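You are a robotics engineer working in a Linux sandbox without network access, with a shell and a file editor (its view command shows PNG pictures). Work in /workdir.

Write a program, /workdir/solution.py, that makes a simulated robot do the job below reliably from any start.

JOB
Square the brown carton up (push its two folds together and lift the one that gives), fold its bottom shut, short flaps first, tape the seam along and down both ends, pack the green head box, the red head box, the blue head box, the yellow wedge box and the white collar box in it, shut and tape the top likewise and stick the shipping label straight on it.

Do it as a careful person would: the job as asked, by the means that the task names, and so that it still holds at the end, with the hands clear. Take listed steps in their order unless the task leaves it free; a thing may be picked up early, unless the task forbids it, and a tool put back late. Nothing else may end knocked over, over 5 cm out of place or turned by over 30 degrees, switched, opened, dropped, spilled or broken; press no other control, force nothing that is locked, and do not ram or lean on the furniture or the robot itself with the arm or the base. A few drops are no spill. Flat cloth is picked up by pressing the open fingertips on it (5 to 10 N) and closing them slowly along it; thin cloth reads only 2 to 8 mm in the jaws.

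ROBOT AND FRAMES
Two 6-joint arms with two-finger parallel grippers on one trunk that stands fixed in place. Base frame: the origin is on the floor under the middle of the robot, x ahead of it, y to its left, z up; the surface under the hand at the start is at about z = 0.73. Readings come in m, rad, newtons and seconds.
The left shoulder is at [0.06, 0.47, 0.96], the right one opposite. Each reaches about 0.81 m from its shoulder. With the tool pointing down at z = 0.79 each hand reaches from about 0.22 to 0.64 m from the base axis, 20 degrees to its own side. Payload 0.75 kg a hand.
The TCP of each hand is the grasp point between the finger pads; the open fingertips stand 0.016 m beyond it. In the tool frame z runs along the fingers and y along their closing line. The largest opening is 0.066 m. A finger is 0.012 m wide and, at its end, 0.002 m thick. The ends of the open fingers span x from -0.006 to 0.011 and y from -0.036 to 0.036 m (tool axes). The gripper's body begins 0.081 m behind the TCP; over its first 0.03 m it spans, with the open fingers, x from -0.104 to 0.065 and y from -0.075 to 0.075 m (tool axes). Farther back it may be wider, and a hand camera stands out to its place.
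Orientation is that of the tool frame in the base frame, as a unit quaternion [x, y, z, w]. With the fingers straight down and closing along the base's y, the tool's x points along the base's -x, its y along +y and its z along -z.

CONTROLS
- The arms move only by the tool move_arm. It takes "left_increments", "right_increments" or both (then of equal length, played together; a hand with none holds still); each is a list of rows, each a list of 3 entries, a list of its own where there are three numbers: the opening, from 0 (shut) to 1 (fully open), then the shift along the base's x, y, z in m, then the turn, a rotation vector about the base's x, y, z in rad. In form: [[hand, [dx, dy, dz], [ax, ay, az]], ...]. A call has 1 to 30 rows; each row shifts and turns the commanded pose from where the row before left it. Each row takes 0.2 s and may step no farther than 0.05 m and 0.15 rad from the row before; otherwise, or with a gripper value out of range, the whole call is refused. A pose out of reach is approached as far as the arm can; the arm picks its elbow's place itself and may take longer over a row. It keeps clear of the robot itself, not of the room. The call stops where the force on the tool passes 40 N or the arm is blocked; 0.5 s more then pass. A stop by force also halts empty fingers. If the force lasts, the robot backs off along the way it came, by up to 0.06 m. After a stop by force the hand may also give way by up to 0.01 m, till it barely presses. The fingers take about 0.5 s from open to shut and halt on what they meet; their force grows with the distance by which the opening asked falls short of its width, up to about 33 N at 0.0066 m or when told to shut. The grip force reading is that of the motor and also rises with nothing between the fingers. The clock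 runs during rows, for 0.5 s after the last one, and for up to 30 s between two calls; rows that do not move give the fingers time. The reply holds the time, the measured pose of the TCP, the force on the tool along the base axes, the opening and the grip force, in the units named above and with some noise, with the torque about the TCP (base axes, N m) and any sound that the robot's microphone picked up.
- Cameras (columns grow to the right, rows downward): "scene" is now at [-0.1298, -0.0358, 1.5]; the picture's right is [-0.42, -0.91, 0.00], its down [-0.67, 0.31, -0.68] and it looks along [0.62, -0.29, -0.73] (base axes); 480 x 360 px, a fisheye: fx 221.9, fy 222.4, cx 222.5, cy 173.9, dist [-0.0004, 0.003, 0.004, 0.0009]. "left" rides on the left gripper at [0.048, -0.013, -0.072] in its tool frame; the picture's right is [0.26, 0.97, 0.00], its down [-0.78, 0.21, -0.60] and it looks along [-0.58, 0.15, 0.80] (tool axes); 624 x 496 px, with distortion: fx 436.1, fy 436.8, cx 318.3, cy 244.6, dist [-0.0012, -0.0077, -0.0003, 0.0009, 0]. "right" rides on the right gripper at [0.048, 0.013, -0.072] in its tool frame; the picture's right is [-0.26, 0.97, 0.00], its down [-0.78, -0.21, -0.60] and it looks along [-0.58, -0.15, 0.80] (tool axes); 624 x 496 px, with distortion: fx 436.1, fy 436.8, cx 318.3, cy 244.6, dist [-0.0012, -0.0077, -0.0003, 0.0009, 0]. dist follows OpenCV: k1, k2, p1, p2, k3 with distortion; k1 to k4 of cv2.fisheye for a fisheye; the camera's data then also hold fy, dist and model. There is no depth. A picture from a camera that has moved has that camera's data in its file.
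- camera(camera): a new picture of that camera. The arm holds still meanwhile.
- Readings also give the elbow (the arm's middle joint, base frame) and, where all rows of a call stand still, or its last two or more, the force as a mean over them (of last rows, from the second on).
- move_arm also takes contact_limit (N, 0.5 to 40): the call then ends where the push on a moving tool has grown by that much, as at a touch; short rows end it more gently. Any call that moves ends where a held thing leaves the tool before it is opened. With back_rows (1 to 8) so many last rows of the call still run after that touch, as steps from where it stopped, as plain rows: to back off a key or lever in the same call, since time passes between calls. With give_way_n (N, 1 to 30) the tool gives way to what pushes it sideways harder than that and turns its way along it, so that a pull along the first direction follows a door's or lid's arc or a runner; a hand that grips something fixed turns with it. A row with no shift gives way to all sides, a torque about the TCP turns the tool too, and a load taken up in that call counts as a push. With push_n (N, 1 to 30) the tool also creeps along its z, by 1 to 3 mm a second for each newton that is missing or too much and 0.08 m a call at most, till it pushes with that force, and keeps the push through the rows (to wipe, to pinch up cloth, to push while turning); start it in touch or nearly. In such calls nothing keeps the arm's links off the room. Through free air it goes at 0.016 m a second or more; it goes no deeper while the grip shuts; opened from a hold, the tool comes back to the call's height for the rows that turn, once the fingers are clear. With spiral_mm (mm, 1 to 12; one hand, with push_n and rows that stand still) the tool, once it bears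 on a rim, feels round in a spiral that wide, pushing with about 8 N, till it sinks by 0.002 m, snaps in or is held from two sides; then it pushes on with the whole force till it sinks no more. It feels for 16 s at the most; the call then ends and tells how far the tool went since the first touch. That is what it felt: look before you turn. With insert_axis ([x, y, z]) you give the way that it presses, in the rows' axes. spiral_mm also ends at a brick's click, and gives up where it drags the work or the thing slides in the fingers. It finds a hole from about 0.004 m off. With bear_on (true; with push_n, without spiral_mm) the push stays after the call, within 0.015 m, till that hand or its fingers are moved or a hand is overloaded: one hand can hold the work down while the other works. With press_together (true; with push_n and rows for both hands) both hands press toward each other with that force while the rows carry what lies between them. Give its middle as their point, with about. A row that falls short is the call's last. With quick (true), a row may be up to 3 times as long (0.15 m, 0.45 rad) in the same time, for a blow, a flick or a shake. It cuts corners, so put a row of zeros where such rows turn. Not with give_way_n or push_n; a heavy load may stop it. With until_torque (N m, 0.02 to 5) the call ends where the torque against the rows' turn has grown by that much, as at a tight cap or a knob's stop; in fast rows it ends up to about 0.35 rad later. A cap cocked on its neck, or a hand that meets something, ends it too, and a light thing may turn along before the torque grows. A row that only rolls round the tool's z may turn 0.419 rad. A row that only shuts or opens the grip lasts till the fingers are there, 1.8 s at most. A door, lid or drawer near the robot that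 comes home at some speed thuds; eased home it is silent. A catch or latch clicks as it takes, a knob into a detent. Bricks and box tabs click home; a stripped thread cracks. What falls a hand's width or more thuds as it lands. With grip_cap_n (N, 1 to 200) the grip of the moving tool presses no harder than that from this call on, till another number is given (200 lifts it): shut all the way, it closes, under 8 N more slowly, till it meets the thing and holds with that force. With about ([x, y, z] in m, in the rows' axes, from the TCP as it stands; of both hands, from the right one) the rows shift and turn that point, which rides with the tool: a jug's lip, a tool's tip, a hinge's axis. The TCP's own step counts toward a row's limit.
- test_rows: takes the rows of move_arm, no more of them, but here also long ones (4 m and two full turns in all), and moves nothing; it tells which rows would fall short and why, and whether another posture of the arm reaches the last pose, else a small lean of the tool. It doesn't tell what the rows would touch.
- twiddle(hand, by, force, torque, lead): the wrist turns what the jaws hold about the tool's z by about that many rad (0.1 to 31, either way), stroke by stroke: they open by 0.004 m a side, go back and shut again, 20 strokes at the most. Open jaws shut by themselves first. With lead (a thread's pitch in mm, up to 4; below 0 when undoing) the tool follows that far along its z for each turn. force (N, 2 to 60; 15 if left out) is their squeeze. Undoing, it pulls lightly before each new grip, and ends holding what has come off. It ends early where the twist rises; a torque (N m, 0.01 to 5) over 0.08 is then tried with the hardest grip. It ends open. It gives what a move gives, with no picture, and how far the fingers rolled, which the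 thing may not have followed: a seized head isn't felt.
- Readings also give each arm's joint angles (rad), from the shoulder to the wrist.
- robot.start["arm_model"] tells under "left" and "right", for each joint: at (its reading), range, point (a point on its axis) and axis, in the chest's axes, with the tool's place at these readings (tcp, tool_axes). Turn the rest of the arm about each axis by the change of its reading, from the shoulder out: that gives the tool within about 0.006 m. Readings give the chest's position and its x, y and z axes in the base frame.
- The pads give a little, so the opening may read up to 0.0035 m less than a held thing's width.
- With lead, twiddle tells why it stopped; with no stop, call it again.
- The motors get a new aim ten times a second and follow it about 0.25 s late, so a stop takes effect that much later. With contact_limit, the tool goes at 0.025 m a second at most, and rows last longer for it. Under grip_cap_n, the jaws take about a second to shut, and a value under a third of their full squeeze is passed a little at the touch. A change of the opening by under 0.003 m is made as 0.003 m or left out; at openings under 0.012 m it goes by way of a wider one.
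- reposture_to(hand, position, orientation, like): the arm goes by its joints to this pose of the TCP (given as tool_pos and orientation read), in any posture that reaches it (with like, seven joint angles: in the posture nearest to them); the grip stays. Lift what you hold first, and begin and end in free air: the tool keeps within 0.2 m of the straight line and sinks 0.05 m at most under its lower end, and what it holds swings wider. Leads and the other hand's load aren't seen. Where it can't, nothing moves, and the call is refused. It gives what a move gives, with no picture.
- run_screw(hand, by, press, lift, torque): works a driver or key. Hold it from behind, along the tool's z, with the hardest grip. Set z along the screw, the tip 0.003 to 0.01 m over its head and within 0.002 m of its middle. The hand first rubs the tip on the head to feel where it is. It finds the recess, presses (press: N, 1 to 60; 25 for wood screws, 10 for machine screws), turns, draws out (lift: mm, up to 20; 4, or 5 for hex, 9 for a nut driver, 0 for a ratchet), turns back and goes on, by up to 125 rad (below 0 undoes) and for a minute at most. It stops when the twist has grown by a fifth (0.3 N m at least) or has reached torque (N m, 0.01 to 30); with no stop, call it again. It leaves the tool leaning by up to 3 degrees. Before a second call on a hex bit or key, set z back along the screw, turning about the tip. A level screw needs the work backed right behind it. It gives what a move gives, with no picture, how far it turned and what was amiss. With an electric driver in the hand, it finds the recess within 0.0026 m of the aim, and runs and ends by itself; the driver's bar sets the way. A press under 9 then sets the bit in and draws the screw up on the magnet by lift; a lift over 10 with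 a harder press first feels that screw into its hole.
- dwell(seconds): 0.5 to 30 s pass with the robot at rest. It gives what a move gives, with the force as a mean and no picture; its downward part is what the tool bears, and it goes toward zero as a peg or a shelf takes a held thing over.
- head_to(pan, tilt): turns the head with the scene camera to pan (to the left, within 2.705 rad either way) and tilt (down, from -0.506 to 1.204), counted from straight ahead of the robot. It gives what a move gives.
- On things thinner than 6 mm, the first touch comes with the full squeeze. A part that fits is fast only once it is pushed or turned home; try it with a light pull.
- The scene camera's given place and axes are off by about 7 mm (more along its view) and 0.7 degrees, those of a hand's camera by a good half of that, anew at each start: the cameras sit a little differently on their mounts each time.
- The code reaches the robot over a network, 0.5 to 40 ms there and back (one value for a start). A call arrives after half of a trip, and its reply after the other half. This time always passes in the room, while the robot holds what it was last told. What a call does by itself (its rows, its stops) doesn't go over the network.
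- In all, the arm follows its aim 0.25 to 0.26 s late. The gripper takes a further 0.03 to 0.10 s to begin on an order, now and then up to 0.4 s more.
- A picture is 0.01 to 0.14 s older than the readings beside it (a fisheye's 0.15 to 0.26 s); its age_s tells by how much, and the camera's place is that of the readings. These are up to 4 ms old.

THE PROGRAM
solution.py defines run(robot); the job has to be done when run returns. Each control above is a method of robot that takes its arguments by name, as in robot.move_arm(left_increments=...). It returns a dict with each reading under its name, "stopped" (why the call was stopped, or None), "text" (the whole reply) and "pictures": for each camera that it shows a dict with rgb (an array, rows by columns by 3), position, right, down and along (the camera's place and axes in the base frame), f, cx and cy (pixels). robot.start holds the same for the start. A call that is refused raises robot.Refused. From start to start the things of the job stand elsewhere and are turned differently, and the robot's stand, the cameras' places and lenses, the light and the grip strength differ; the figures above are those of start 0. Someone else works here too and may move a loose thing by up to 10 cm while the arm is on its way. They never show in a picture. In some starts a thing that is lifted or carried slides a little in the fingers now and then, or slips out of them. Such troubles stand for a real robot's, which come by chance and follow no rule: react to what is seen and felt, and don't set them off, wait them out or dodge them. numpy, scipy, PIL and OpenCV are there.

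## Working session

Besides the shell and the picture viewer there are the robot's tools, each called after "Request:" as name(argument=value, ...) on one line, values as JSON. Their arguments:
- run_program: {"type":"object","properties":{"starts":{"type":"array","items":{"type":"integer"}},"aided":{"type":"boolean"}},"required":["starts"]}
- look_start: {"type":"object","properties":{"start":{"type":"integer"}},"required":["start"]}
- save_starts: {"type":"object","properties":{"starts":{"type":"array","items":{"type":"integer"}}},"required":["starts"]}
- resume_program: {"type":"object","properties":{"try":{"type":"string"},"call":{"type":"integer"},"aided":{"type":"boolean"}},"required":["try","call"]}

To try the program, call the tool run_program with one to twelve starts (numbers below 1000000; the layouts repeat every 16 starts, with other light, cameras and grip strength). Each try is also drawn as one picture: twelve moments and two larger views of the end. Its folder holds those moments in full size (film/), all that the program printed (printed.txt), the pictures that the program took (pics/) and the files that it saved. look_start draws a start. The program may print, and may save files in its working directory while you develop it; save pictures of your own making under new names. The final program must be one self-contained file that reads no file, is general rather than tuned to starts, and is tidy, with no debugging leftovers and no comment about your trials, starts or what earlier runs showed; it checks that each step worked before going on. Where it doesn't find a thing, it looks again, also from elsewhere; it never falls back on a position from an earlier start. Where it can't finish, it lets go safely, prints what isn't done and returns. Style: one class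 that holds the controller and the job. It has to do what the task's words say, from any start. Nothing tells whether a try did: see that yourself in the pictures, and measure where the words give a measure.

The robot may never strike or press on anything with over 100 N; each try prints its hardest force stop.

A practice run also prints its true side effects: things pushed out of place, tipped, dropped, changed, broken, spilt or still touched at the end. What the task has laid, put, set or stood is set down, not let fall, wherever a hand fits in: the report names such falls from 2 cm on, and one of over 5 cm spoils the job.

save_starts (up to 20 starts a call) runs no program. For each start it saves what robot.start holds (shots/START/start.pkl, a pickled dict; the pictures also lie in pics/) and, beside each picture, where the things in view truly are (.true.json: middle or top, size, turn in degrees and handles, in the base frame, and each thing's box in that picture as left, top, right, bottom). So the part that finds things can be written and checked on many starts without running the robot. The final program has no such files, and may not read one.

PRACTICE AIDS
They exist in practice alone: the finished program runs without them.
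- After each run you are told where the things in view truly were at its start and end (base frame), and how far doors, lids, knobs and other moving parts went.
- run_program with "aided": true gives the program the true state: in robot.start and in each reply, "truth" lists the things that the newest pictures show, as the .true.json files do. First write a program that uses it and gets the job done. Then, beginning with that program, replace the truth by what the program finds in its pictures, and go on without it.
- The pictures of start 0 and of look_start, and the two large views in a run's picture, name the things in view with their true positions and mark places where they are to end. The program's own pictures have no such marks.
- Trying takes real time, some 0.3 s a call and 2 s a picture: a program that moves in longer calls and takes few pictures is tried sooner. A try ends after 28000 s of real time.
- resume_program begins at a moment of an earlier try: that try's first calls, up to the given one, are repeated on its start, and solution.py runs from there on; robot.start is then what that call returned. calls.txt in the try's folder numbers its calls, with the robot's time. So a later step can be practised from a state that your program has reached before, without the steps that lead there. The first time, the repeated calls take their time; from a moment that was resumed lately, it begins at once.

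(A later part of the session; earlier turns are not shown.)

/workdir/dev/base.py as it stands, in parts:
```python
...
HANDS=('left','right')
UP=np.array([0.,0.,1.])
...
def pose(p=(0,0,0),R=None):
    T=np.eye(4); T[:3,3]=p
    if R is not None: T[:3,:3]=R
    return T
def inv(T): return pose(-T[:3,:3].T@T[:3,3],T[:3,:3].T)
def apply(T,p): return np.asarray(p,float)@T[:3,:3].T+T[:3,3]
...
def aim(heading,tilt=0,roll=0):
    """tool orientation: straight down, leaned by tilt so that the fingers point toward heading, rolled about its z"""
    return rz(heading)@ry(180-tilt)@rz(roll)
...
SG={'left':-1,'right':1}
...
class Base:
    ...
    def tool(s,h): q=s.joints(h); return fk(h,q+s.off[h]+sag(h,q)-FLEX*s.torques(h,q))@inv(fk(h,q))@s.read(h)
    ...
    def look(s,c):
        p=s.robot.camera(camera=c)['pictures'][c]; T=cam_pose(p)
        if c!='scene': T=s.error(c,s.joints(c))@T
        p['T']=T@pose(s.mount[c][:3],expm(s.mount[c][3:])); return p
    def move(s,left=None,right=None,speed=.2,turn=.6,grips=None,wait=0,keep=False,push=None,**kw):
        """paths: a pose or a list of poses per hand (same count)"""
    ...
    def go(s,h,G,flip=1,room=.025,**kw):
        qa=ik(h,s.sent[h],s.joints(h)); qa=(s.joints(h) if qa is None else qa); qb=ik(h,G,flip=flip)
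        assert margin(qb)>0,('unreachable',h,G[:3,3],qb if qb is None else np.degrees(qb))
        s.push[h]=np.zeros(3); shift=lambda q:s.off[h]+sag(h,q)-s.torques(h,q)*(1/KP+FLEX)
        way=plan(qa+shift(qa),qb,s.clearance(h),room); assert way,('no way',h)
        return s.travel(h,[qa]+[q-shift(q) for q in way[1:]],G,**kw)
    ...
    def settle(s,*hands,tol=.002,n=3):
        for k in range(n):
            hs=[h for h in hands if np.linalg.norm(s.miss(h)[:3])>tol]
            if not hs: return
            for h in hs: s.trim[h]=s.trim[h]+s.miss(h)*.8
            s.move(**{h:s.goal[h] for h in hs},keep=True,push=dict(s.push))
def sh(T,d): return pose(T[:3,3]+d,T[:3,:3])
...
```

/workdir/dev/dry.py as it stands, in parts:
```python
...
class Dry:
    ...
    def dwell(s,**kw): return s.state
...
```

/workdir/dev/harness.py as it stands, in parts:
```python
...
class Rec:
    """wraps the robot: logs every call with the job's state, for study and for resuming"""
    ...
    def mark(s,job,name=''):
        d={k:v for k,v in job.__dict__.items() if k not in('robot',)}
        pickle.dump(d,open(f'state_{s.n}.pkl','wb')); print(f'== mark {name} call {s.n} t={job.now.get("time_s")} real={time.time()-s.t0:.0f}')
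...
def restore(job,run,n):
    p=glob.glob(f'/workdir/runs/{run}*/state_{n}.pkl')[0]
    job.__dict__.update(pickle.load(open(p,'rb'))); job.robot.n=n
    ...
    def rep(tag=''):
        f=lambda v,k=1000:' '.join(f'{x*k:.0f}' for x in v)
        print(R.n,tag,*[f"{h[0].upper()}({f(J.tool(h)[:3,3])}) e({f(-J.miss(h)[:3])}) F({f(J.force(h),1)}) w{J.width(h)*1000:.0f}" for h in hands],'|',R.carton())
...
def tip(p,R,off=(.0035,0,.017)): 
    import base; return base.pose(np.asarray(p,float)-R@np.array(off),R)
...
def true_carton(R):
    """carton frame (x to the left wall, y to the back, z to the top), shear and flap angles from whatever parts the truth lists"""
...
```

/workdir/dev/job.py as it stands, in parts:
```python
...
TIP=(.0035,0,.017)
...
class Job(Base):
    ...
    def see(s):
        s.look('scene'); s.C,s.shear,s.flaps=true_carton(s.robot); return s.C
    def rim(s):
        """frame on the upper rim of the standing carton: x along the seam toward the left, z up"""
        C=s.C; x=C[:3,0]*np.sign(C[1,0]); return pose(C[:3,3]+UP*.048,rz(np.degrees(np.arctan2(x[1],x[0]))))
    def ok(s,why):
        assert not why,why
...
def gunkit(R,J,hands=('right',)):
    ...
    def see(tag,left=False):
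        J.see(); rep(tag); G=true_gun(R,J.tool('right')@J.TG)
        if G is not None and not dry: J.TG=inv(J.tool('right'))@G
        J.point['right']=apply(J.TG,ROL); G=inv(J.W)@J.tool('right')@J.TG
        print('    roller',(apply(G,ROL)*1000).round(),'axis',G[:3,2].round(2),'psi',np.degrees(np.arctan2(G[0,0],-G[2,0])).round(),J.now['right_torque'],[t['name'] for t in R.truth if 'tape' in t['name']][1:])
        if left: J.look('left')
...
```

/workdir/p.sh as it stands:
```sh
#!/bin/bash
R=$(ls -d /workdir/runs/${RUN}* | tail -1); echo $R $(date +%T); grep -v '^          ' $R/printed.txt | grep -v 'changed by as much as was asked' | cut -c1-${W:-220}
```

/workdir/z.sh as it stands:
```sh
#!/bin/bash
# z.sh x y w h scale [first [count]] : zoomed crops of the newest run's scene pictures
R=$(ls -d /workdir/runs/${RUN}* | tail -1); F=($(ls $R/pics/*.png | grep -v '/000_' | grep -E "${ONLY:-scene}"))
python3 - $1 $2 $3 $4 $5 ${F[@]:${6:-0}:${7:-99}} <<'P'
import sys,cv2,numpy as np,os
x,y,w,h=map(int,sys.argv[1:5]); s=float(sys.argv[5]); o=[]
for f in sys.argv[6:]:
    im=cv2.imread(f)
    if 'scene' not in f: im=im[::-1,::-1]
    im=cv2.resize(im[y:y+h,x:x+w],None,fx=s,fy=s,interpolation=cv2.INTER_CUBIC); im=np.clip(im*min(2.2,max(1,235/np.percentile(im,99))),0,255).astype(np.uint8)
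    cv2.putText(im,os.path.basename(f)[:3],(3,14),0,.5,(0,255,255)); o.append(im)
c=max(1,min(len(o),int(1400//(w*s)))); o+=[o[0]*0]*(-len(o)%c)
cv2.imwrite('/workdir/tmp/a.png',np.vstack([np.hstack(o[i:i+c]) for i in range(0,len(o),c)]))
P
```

Request:
resume_program(try="runs/039_start0", call=210, aided=true)

```text
start 0: the program ran to its end; ended at 446 s after 52 calls; force stops 0; side effects: none; picture: runs/042_start0/film.png
truly, at the start (base frame, m): brown carton middle [0.355, -0.14, 0.732], turned -90.0 degrees; green head box middle [0.464, 0.138, 0.745], turned -101.0 degrees; brown carton inside top [0.313, -0.14, 0.808], turned -90.0 degrees; red head box middle [0.269, 0.167, 0.746], turned -108.0 degrees; blue head box middle [0.437, 0.229, 0.747], turned -171.0 degrees; yellow wedge box middle [0.625, 0.069, 0.745], turned 177.0 degrees; white collar box middle [0.55, 0.196, 0.744], turned 10.0 degrees; shipping label middle [0.585, -0.045, 0.805], turned -90.0 degrees; brown carton left wall middle [0.355, -0.105, 0.738], turned to 2.0 degrees (shut 90.0, open 0.0); brown carton left bottom flap middle [0.273, -0.105, 0.738], turned to 0.0 degrees (shut 90.0, open 0.0); brown carton front bottom flap middle [0.269, -0.14, 0.732], turned to 0.0 degrees (shut 90.0, open 0.0); brown carton left top flap middle [0.437, -0.105, 0.738], turned to 0.0 degrees (shut 90.0, open 0.0); brown carton back bottom flap middle [0.269, -0.29, 0.741], turned to 0.0 degrees (shut 90.0, open 0.0); brown carton back wall middle [0.355, -0.29, 0.741], turned to 178.0 degrees (shut 90.0, open 0.0); brown carton front top flap middle [0.441, -0.14, 0.732], turned to 0.0 degrees (shut 90.0, open 0.0); brown carton back top flap middle [0.441,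 -0.29, 0.741], turned to 0.0 degrees (shut 90.0, open 0.0)
truly, at the end (base frame, m): brown carton middle [0.311, -0.126, 0.854], turned -64.0 degrees; green head box middle [0.464, 0.138, 0.745], turned -101.0 degrees; brown carton inside top [0.38, -0.092, 0.896], turned -64.0 degrees; red head box middle [0.269, 0.167, 0.746], turned -108.0 degrees; blue head box middle [0.437, 0.229, 0.747], turned -171.0 degrees; yellow wedge box middle [0.625, 0.069, 0.745], turned 177.0 degrees; white collar box middle [0.55, 0.196, 0.744], turned 10.0 degrees; shipping label middle [0.585, -0.045, 0.805], turned -90.0 degrees; brown carton back bottom flap middle [0.418, -0.081, 0.902], turned to 90.3 degrees (shut 90.0, open 0.0); brown carton front bottom flap middle [0.346, -0.109, 0.902], turned to 90.4 degrees (shut 90.0, open 0.0); brown carton back wall middle [0.452, -0.064, 0.854], turned to 92.5 degrees (shut 90.0, open 0.0); brown carton left bottom flap middle [0.348, -0.029, 0.896], turned to 93.8 degrees (shut 90.0, open 0.0); brown carton right wall middle [0.431, -0.196, 0.854], turned to 87.5 degrees (shut 90.0, open 0.0); brown carton left wall middle [0.332, 0.005, 0.854], turned to 87.5 degrees (shut 90.0, open 0.0); brown carton back top flap middle [0.451, -0.064, 0.768], turned to 0.7 degrees (shut 90.0, open 0.0); brown carton front top flap middle [0.312, -0.126, 0.768], turned to 1.1 degrees (shut 90.0, open 0.0)
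truly, parts that move: brown carton left wall turns from 90 (shut) to 0 (open) degrees: 2 at the start, 2 to 87.5 on the way, 87.5 at the end; brown carton left bottom flap turns from 90 (shut) to 0 (open) degrees: 0 at the start, 0 to 94.5 on the way, 93.8 at the end; brown carton front bottom flap turns from 90 (shut) to 0 (open) degrees: 0 at the start, 0 to 90.4 on the way, 90.4 at the end; brown carton left top flap turns from 90 (shut) to 0 (open) degrees: 0 at the start, 0 to 0.8 on the way, 0.8 at the end; brown carton back bottom flap turns from 90 (shut) to 0 (open) degrees: 0 at the start, 0 to 90.4 on the way, 90.3 at the end; brown carton back wall turns from 90 (shut) to 0 (open) degrees: 178 at the start, 92.5 to 178 on the way, 92.5 at the end; brown carton front top flap turns from 90 (shut) to 0 (open) degrees: 0 at the start, 0 to 1.1 on the way, 1.1 at the end; brown carton back top flap turns from 90 (shut) to 0 (open) degrees: 0 at the start, 0 to 0.7 on the way, 0.7 at the end
5 854) x(-44 90 0) z(-0 0 -100) sh87.5 fb90 bb90 lb94
244 15 L(290 -104 973) e(-3 -2 8) F(0 -0 2) w0 R(473 -89 970) e(2 -1 4) F(-6 -4 -2) w0 | C(382 -95 854) x(-44 90 0) z(-0 0 -100) sh87.5 fb90 bb90 lb94
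247 35 L(274 -109 960) e(-4 -0 1) F(2 -1 3) w0 R(487 -84 959) e(2 -2 0) F(-6 -4 -2) w0 | C(382 -95 854) x(-44 90 0) z(-0 0 -100) sh87.5 fb90 bb90 lb94
251 55 L(267 -115 947) e(1 0 -2) F(-3 7 -2) w0 R(500 -76 946) e(3 -1 -2) F(1 0 1) w0 | C(382 -95 854) x(-44 90 0) z(-0 0 -100) sh87.5 fb90 bb90 lb94
255 75 L(260 -118 930) e(1 1 -4) F(1 0 1) w0 R(506 -71 926) e(1 1 -9) F(7 4 -0) w0 | C(382 -95 854) x(-44 90 0) z(-0 -0 -100) sh87.5 fb90 bb90 lb94
259 100 L(257 -119 911) e(1 1 -3) F(-2 6 -0) w0 R(506 -71 911) e(-2 -1 -3) F(2 1 1) w0 | C(382 -95 854) x(-44 90 0) z(-0 -0 -100) sh87.5 fb90 bb90 lb94
262 free L(279 -121 1038) e(-9 -18 23) F(-3 6 -2) w0 R(479 -84 1033) e(4 3 19) F(-5 -4 -2) w0 | C(382 -95 854) x(-44 90 0) z(-0 0 -100) sh87.5 fb90 bb90 lb94
== mark  call 262 t=446.2 real=115
                                                                                                                                                                                                                                                                                                                                                                                                                                                                                                                                                                                                                                                                                                                                                                                                                                                                                                                                                                                                                                                                                                                                                                                                                                                                                                                                                                                                                                                                                                                                                            .
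```

```bash
cd /workdir && W=260 ./p.sh; ./z.sh 80 110 220 170 1.55
```

```text
/workdir/runs/042_start0 12:04:41
211  L(428 72 948) e(0 0 0) F(3 -2 -0) w10 R(372 -570 813) e(-35 -67 -34) F(2 -2 -7) w22 | C(352 -25 854) x(10 100 0) z(-0 0 -100) sh87.5 fb90 bb90 lb94
{'name': 'red tape gun', 'centre': [0.405, -0.546, 0.759], 'size': [0.307, 0.125, 0.058], 'yaw': 10.0, 'tilt': 0, 'foot_top_z': [0.73, 0.788], 'handles': [[0.317, -0.58, 0.759]]}
== mark  call 215 t=376.5 real=10
222 beside L(366 113 858) e(1 -1 -0) F(1 -1 1) w65 R(340 -158 863) e(1 1 -1) F(2 1 -2) w0 | C(352 -25 854) x(10 100 0) z(-0 0 -100) sh87.5 fb90 bb90 lb94
224 squeezed L(363 109 853) e(-1 4 -5) F(-1 17 1) w65 R(343 -153 866) e(3 -2 1) F(-4 -17 1) w0 | C(351 -23 854) x(5 100 0) z(0 -0 -100) sh87.5 fb90 bb90 lb94
226 6 L(342 79 882) e(-1 -2 -2) F(-1 16 3) w66 R(364 -176 902) e(9 0 7) F(-1 -15 3) w0 | C(364 -47 864) x(-23 97 -10) z(2 -10 -99) sh87.5 fb90 bb90 lb94
228 13 L(327 48 857) e(2 5 -15) F(-4 17 -3) w65 R(378 -209 876) e(3 -0 -4) F(4 -15 -4) w0 | C(358 -79 863) x(-29 96 5) z(4 6 -100) sh87.5 fb90 bb90 lb94
230 19 L(295 7 855) e(-3 4 -9) F(-8 18 1) w65 R(398 -232 869) e(5 0 6) F(2 -14 2) w0 | C(382 -97 856) x(-44 90 -2) z(1 -2 -100) sh87.5 fb90 bb90 lb94
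232 off L(281 28 853) e(-5 -3 -10) F(2 -3 -2) w65 R(402 -253 868) e(-1 8 5) F(-4 -0 2) w0 | C(382 -95 854) x(-44 90 -0) z(-0 -0 -100) sh87.5 fb90 bb90 lb94
== mark  call 232 t=403.5 real=58
240 in L(318 -89 962) e(0 0 0) F(2 -4 0) w0 R(445 -101 956) e(-1 -0 -6) F(-1 -1 -3) w0 | C(382 -95 854) x(-44 90 0) z(-0 0 -100) sh87.5 fb90 bb90 lb94
244 15 L(290 -104 973) e(-3 -2 8) F(0 -0 2) w0 R(473 -89 970) e(2 -1 4) F(-6 -4 -2) w0 | C(382 -95 854) x(-44 90 0) z(-0 0 -100) sh87.5 fb90 bb90 lb94
247 35 L(274 -109 960) e(-4 -0 1) F(2 -1 3) w0 R(487 -84 959) e(2 -2 0) F(-6 -4 -2) w0 | C(382 -95 854) x(-44 90 0) z(-0 0 -100) sh87.5 fb90 bb90 lb94
251 55 L(267 -115 947) e(1 0 -2) F(-3 7 -2) w0 R(500 -76 946) e(3 -1 -2) F(1 0 1) w0 | C(382 -95 854) x(-44 90 0) z(-0 0 -100) sh87.5 fb90 bb90 lb94
255 75 L(260 -118 930) e(1 1 -4) F(1 0 1) w0 R(506 -71 926) e(1 1 -9) F(7 4 -0) w0 | C(382 -95 854) x(-44 90 0) z(-0 -0 -100) sh87.5 fb90 bb90 lb94
259 100 L(257 -119 911) e(1 1 -3) F(-2 6 -0) w0 R(506 -71 911) e(-2 -1 -3) F(2 1 1) w0 | C(382 -95 854) x(-44 90 0) z(-0 -0 -100) sh87.5 fb90 bb90 lb94
262 free L(279 -121 1038) e(-9 -18 23) F(-3 6 -2) w0 R(479 -84 1033) e(4 3 19) F(-5 -4 -2) w0 | C(382 -95 854) x(-44 90 0) z(-0 0 -100) sh87.5 fb90 bb90 lb94
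== mark  call 262 t=446.2 real=115
```

View /workdir/tmp/a.png

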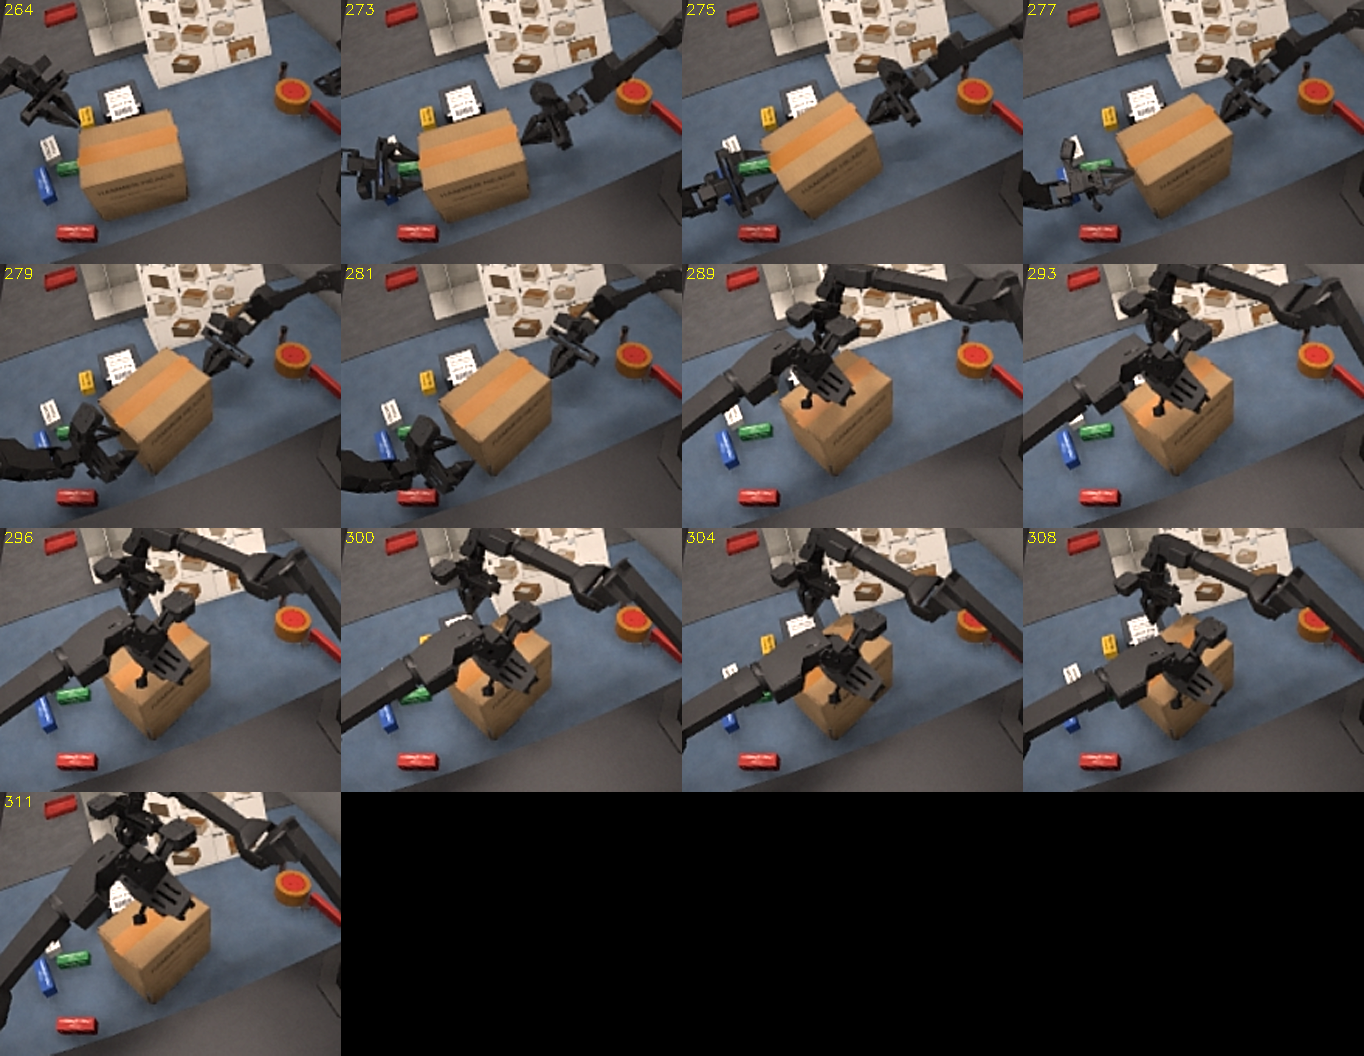

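```bash
cd /workdir && cat > dev/x.py <<'E'
from job import *
def run(robot):
    R=Rec(robot); J=Job(R); restore(J,'042',215); rep,at,see=gunkit(R,J,HANDS); J.see(); J.flaps.update(rb=93,lb=93)
    A=J.rim()@pose([0,.055,-.06]); P=inv(J.C)@A
    hands=lambda A,out=0:{h:A@tip([-SG[h]*(.1145+out),0,0],aim(180 if h=='left' else 0,75,0)) for h in HANDS}
    def slip(tag):
        J.C=true_carton(R)[0]; rep(tag); print('     tips in carton',[(apply(inv(J.C@P)@J.tool(h),TIP)*1000).round() for h in HANDS])
    J.grip={h:0. for h in HANDS}; sq=lambda F:{h:A[:3,0]*SG[h]*F for h in HANDS}
    for h in HANDS: J.ok(J.go(h,hands(A,.035)[h]))
    J.ok(J.move(**hands(A,.008),speed=.1)); J.settle(*HANDS); J.look('scene'); slip('beside'); R.mark(J)
    J.ok(J.move(**hands(A),speed=.03,keep=True,wait=1,push=sq(10))); slip('squeezed')
    for k in range(1,7):
        J.ok(J.move(**hands(sh(A,UP*.015*k-A[:3,1]*.002*k*k)),speed=.05,keep=True,push=sq(10))); slip(k)
    for k in range(3): R.dwell(seconds=2); slip('dwell')
    J.look('scene')
E
python3 dev/dry.py
```

```text
dry ok
```

Request:
resume_program(try="runs/042_start0", call=215, aided=true)

```text
start 0: the program ran to its end; ended at 402 s after 19 calls; force stops 0; side effects: order carton right is still touched; order carton left is still touched; picture: runs/043_start0/film.png
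truly, at the start (base frame, m): brown carton middle [0.355, -0.14, 0.732], turned -90.0 degrees; green head box middle [0.464, 0.138, 0.745], turned -101.0 degrees; brown carton inside top [0.313, -0.14, 0.808], turned -90.0 degrees; red head box middle [0.269, 0.167, 0.746], turned -108.0 degrees; blue head box middle [0.437, 0.229, 0.747], turned -171.0 degrees; yellow wedge box middle [0.625, 0.069, 0.745], turned 177.0 degrees; white collar box middle [0.55, 0.196, 0.744], turned 10.0 degrees; shipping label middle [0.585, -0.045, 0.805], turned -90.0 degrees; brown carton left wall middle [0.355, -0.105, 0.738], turned to 2.0 degrees (shut 90.0, open 0.0); brown carton left bottom flap middle [0.273, -0.105, 0.738], turned to 0.0 degrees (shut 90.0, open 0.0); brown carton front bottom flap middle [0.269, -0.14, 0.732], turned to 0.0 degrees (shut 90.0, open 0.0); brown carton left top flap middle [0.437, -0.105, 0.738], turned to 0.0 degrees (shut 90.0, open 0.0); brown carton back bottom flap middle [0.269, -0.29, 0.741], turned to 0.0 degrees (shut 90.0, open 0.0); brown carton back wall middle [0.355, -0.29, 0.741], turned to 178.0 degrees (shut 90.0, open 0.0); brown carton front top flap middle [0.441, -0.14, 0.732], turned to 0.0 degrees (shut 90.0, open 0.0); brown carton back top flap middle [0.441, -0.29, 0.741], turned to 0.0 degrees (shut 90.0, open 0.0)
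truly, at the end (base frame, m): brown carton middle [0.357, -0.024, 0.948], turned -95.0 degrees; green head box middle [0.464, 0.138, 0.745], turned -101.0 degrees; brown carton inside top [0.444, -0.031, 0.939], turned -95.0 degrees; red head box middle [0.269, 0.167, 0.746], turned -108.0 degrees; blue head box middle [0.437, 0.229, 0.747], turned -171.0 degrees; white collar box middle [0.55, 0.196, 0.744], turned 10.0 degrees; shipping label middle [0.585, -0.045, 0.805], turned -90.0 degrees; brown carton right wall middle [0.41, -0.144, 0.905], turned to 87.5 degrees (shut 90.0, open 0.0); brown carton left bottom flap middle [0.448, 0.039, 0.938], turned to 94.2 degrees (shut 90.0, open 0.0); brown carton right top flap middle [0.363, -0.141, 0.838], turned to -0.0 degrees (shut 90.0, open 0.0); brown carton front bottom flap middle [0.416, -0.029, 0.965], turned to 90.4 degrees (shut 90.0, open 0.0); brown carton front top flap middle [0.308, -0.02, 0.877], turned to -0.1 degrees (shut 90.0, open 0.0); brown carton back bottom flap middle [0.478, -0.041, 0.921], turned to 90.3 degrees (shut 90.0, open 0.0); brown carton back wall middle [0.482, -0.042, 0.86], turned to 92.5 degrees (shut 90.0, open 0.0); brown carton back top flap middle [0.433, -0.039, 0.79], turned to 0.6 degrees (shut 90.0, open 0.0); label feeder middle [0.611, -0.045, 0.767], turned -90.0 degrees
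truly, parts that move: brown carton left wall turns from 90 (shut) to 0 (open) degrees: 2 at the start, 2 to 2 on the way, 2 at the end; brown carton left bottom flap turns from 90 (shut) to 0 (open) degrees: 0 at the start, 0 to 94.5 on the way, 94.2 at the end; brown carton front bottom flap turns from 90 (shut) to 0 (open) degrees: 0 at the start, 0 to 90.4 on the way, 90.4 at the end; brown carton left top flap turns from 90 (shut) to 0 (open) degrees: 0 at the start, 0 to 0 on the way, 0 at the end; brown carton back bottom flap turns from 90 (shut) to 0 (open) degrees: 0 at the start, 0 to 90.4 on the way, 90.3 at the end; brown carton back wall turns from 90 (shut) to 0 (open) degrees: 178 at the start, 92.5 to 178 on the way, 92.5 at the end; brown carton front top flap turns from 90 (shut) to 0 (open) degrees: 0 at the start, -0.1 to 0.9 on the way, -0.1 at the end; brown carton back top flap turns from 90 (shut) to 0 (open) degrees: 0 at the start, 0 to 0.6 on the way, 0.6 at the end
ton [array([117.,  -4.,   4.]), array([-113.,   -1.,    3.])]
230 6 L(382 103 930) e(1 0 -9) F(-1 15 -2) w0 R(358 -157 934) e(1 -1 -6) F(-3 -14 -2) w0 | C(418 -33 902) x(8 100 -1) z(-57 4 -82) sh87.5 fb90 bb90 lb94
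     tips in carton [array([117.,  -4.,   4.]), array([-113.,   -1.,    2.])]
231 dwell L(382 103 930) e(1 0 -9) F(-1 15 -2) w0 R(358 -157 934) e(1 -1 -6) F(-3 -14 -2) w0 | C(419 -33 903) x(9 100 -1) z(-57 4 -82) sh87.5 fb90 bb90 lb94
     tips in carton [array([117.,  -4.,   2.]), array([-113.,   -1.,    2.])]
232 dwell L(382 103 930) e(1 0 -9) F(-1 15 -2) w0 R(358 -157 934) e(1 -1 -6) F(-3 -14 -2) w0 | C(419 -33 904) x(9 100 -1) z(-57 4 -82) sh87.5 fb90 bb90 lb94
     tips in carton [array([117.,  -3.,   1.]), array([-113.,   -1.,    1.])]
233 dwell L(382 103 930) e(1 0 -9) F(-1 15 -2) w0 R(358 -157 934) e(1 -1 -6) F(-3 -14 -2) w0 | C(420 -33 904) x(9 100 -1) z(-57 4 -82) sh87.5 fb90 bb90 lb94
     tips in carton [array([117.,  -4.,   1.]), array([-113.,   -1.,    1.])]
                                                                                                                                                                                                                                                                                                                                                                                                                                                                                                                                                                                                                                                                                                                                                                                                                                                                                                                                                                                                                                                                                                                                                                                                                                                                                                                                                                                                                                                                                                                                                            .
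```

```bash
cd /workdir && W=260 ./p.sh
```

```text
/workdir/runs/043_start0 12:09:35
223 beside L(311 118 850) e(1 -0 0) F(-1 1 2) w0 R(284 -156 849) e(0 0 -0) F(1 -1 -4) w0 | C(352 -25 854) x(10 100 0) z(-0 0 -100) sh87.5 fb90 bb90 lb94
     tips in carton [array([122.,  -1.,   0.]), array([-122.,   -0.,   -0.])]
== mark  call 223 t=386.6 real=16
224 squeezed L(308 109 851) e(-2 -1 1) F(-3 16 4) w0 R(286 -151 852) e(1 -2 2) F(-5 -17 2) w0 | C(354 -28 854) x(8 100 -0) z(-0 -0 -100) sh87.5 fb90 bb90 lb94
     tips in carton [array([117.,   1.,   2.]), array([-113.,    3.,    2.])]
225 1 L(310 109 856) e(-2 -0 -9) F(0 14 -5) w0 R(288 -151 862) e(1 -2 -3) F(-3 -14 -3) w0 | C(356 -27 859) x(7 100 -2) z(-4 -2 -100) sh87.5 fb90 bb90 lb94
     tips in carton [array([117.,   1.,   2.]), array([-113.,    3.,    2.])]
226 2 L(314 109 869) e(-4 -1 -11) F(-1 14 -4) w0 R(293 -151 877) e(0 -2 -3) F(-3 -13 -3) w0 | C(360 -28 867) x(7 100 -3) z(-15 -2 -99) sh87.5 fb90 bb90 lb94
     tips in carton [array([117.,   0.,   2.]), array([-112.,    2.,    2.])]
227 3 L(325 108 884) e(-2 -0 -11) F(0 14 -4) w0 R(302 -152 892) e(-0 -1 -3) F(-4 -13 -3) w0 | C(369 -29 874) x(8 100 -3) z(-29 -1 -96) sh87.5 fb90 bb90 lb94
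     tips in carton [array([118.,  -1.,   2.]), array([-113.,    1.,    2.])]
228 4 L(339 107 897) e(-2 -0 -12) F(-1 15 -4) w0 R(318 -153 908) e(1 -2 -2) F(-4 -14 -3) w0 | C(380 -30 879) x(7 100 -4) z(-44 -1 -90) sh87.5 fb90 bb90 lb94
     tips in carton [array([118.,  -3.,   3.]), array([-113.,    0.,    3.])]
229 5 L(357 105 912) e(-2 -0 -13) F(0 14 -4) w0 R(336 -155 920) e(2 -1 -4) F(-3 -15 -3) w0 | C(395 -31 886) x(7 100 -3) z(-56 1 -83) sh87.5 fb90 bb90 lb94
     tips in carton [array([117.,  -4.,   4.]), array([-113.,   -1.,    3.])]
230 6 L(382 103 930) e(1 0 -9) F(-1 15 -2) w0 R(358 -157 934) e(1 -1 -6) F(-3 -14 -2) w0 | C(418 -33 902) x(8 100 -1) z(-57 4 -82) sh87.5 fb90 bb90 lb94
     tips in carton [array([117.,  -4.,   4.]), array([-113.,   -1.,    2.])]
231 dwell L(382 103 930) e(1 0 -9) F(-1 15 -2) w0 R(358 -157 934) e(1 -1 -6) F(-3 -14 -2) w0 | C(419 -33 903) x(9 100 -1) z(-57 4 -82) sh87.5 fb90 bb90 lb94
     tips in carton [array([117.,  -4.,   2.]), array([-113.,   -1.,    2.])]
232 dwell L(382 103 930) e(1 0 -9) F(-1 15 -2) w0 R(358 -157 934) e(1 -1 -6) F(-3 -14 -2) w0 | C(419 -33 904) x(9 100 -1) z(-57 4 -82) sh87.5 fb90 bb90 lb94
     tips in carton [array([117.,  -3.,   1.]), array([-113.,   -1.,    1.])]
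233 dwell L(382 103 930) e(1 0 -9) F(-1 15 -2) w0 R(358 -157 934) e(1 -1 -6) F(-3 -14 -2) w0 | C(420 -33 904) x(9 100 -1) z(-57 4 -82) sh87.5 fb90 bb90 lb94
     tips in carton [array([117.,  -4.,   1.]), array([-113.,   -1.,    1.])]
```

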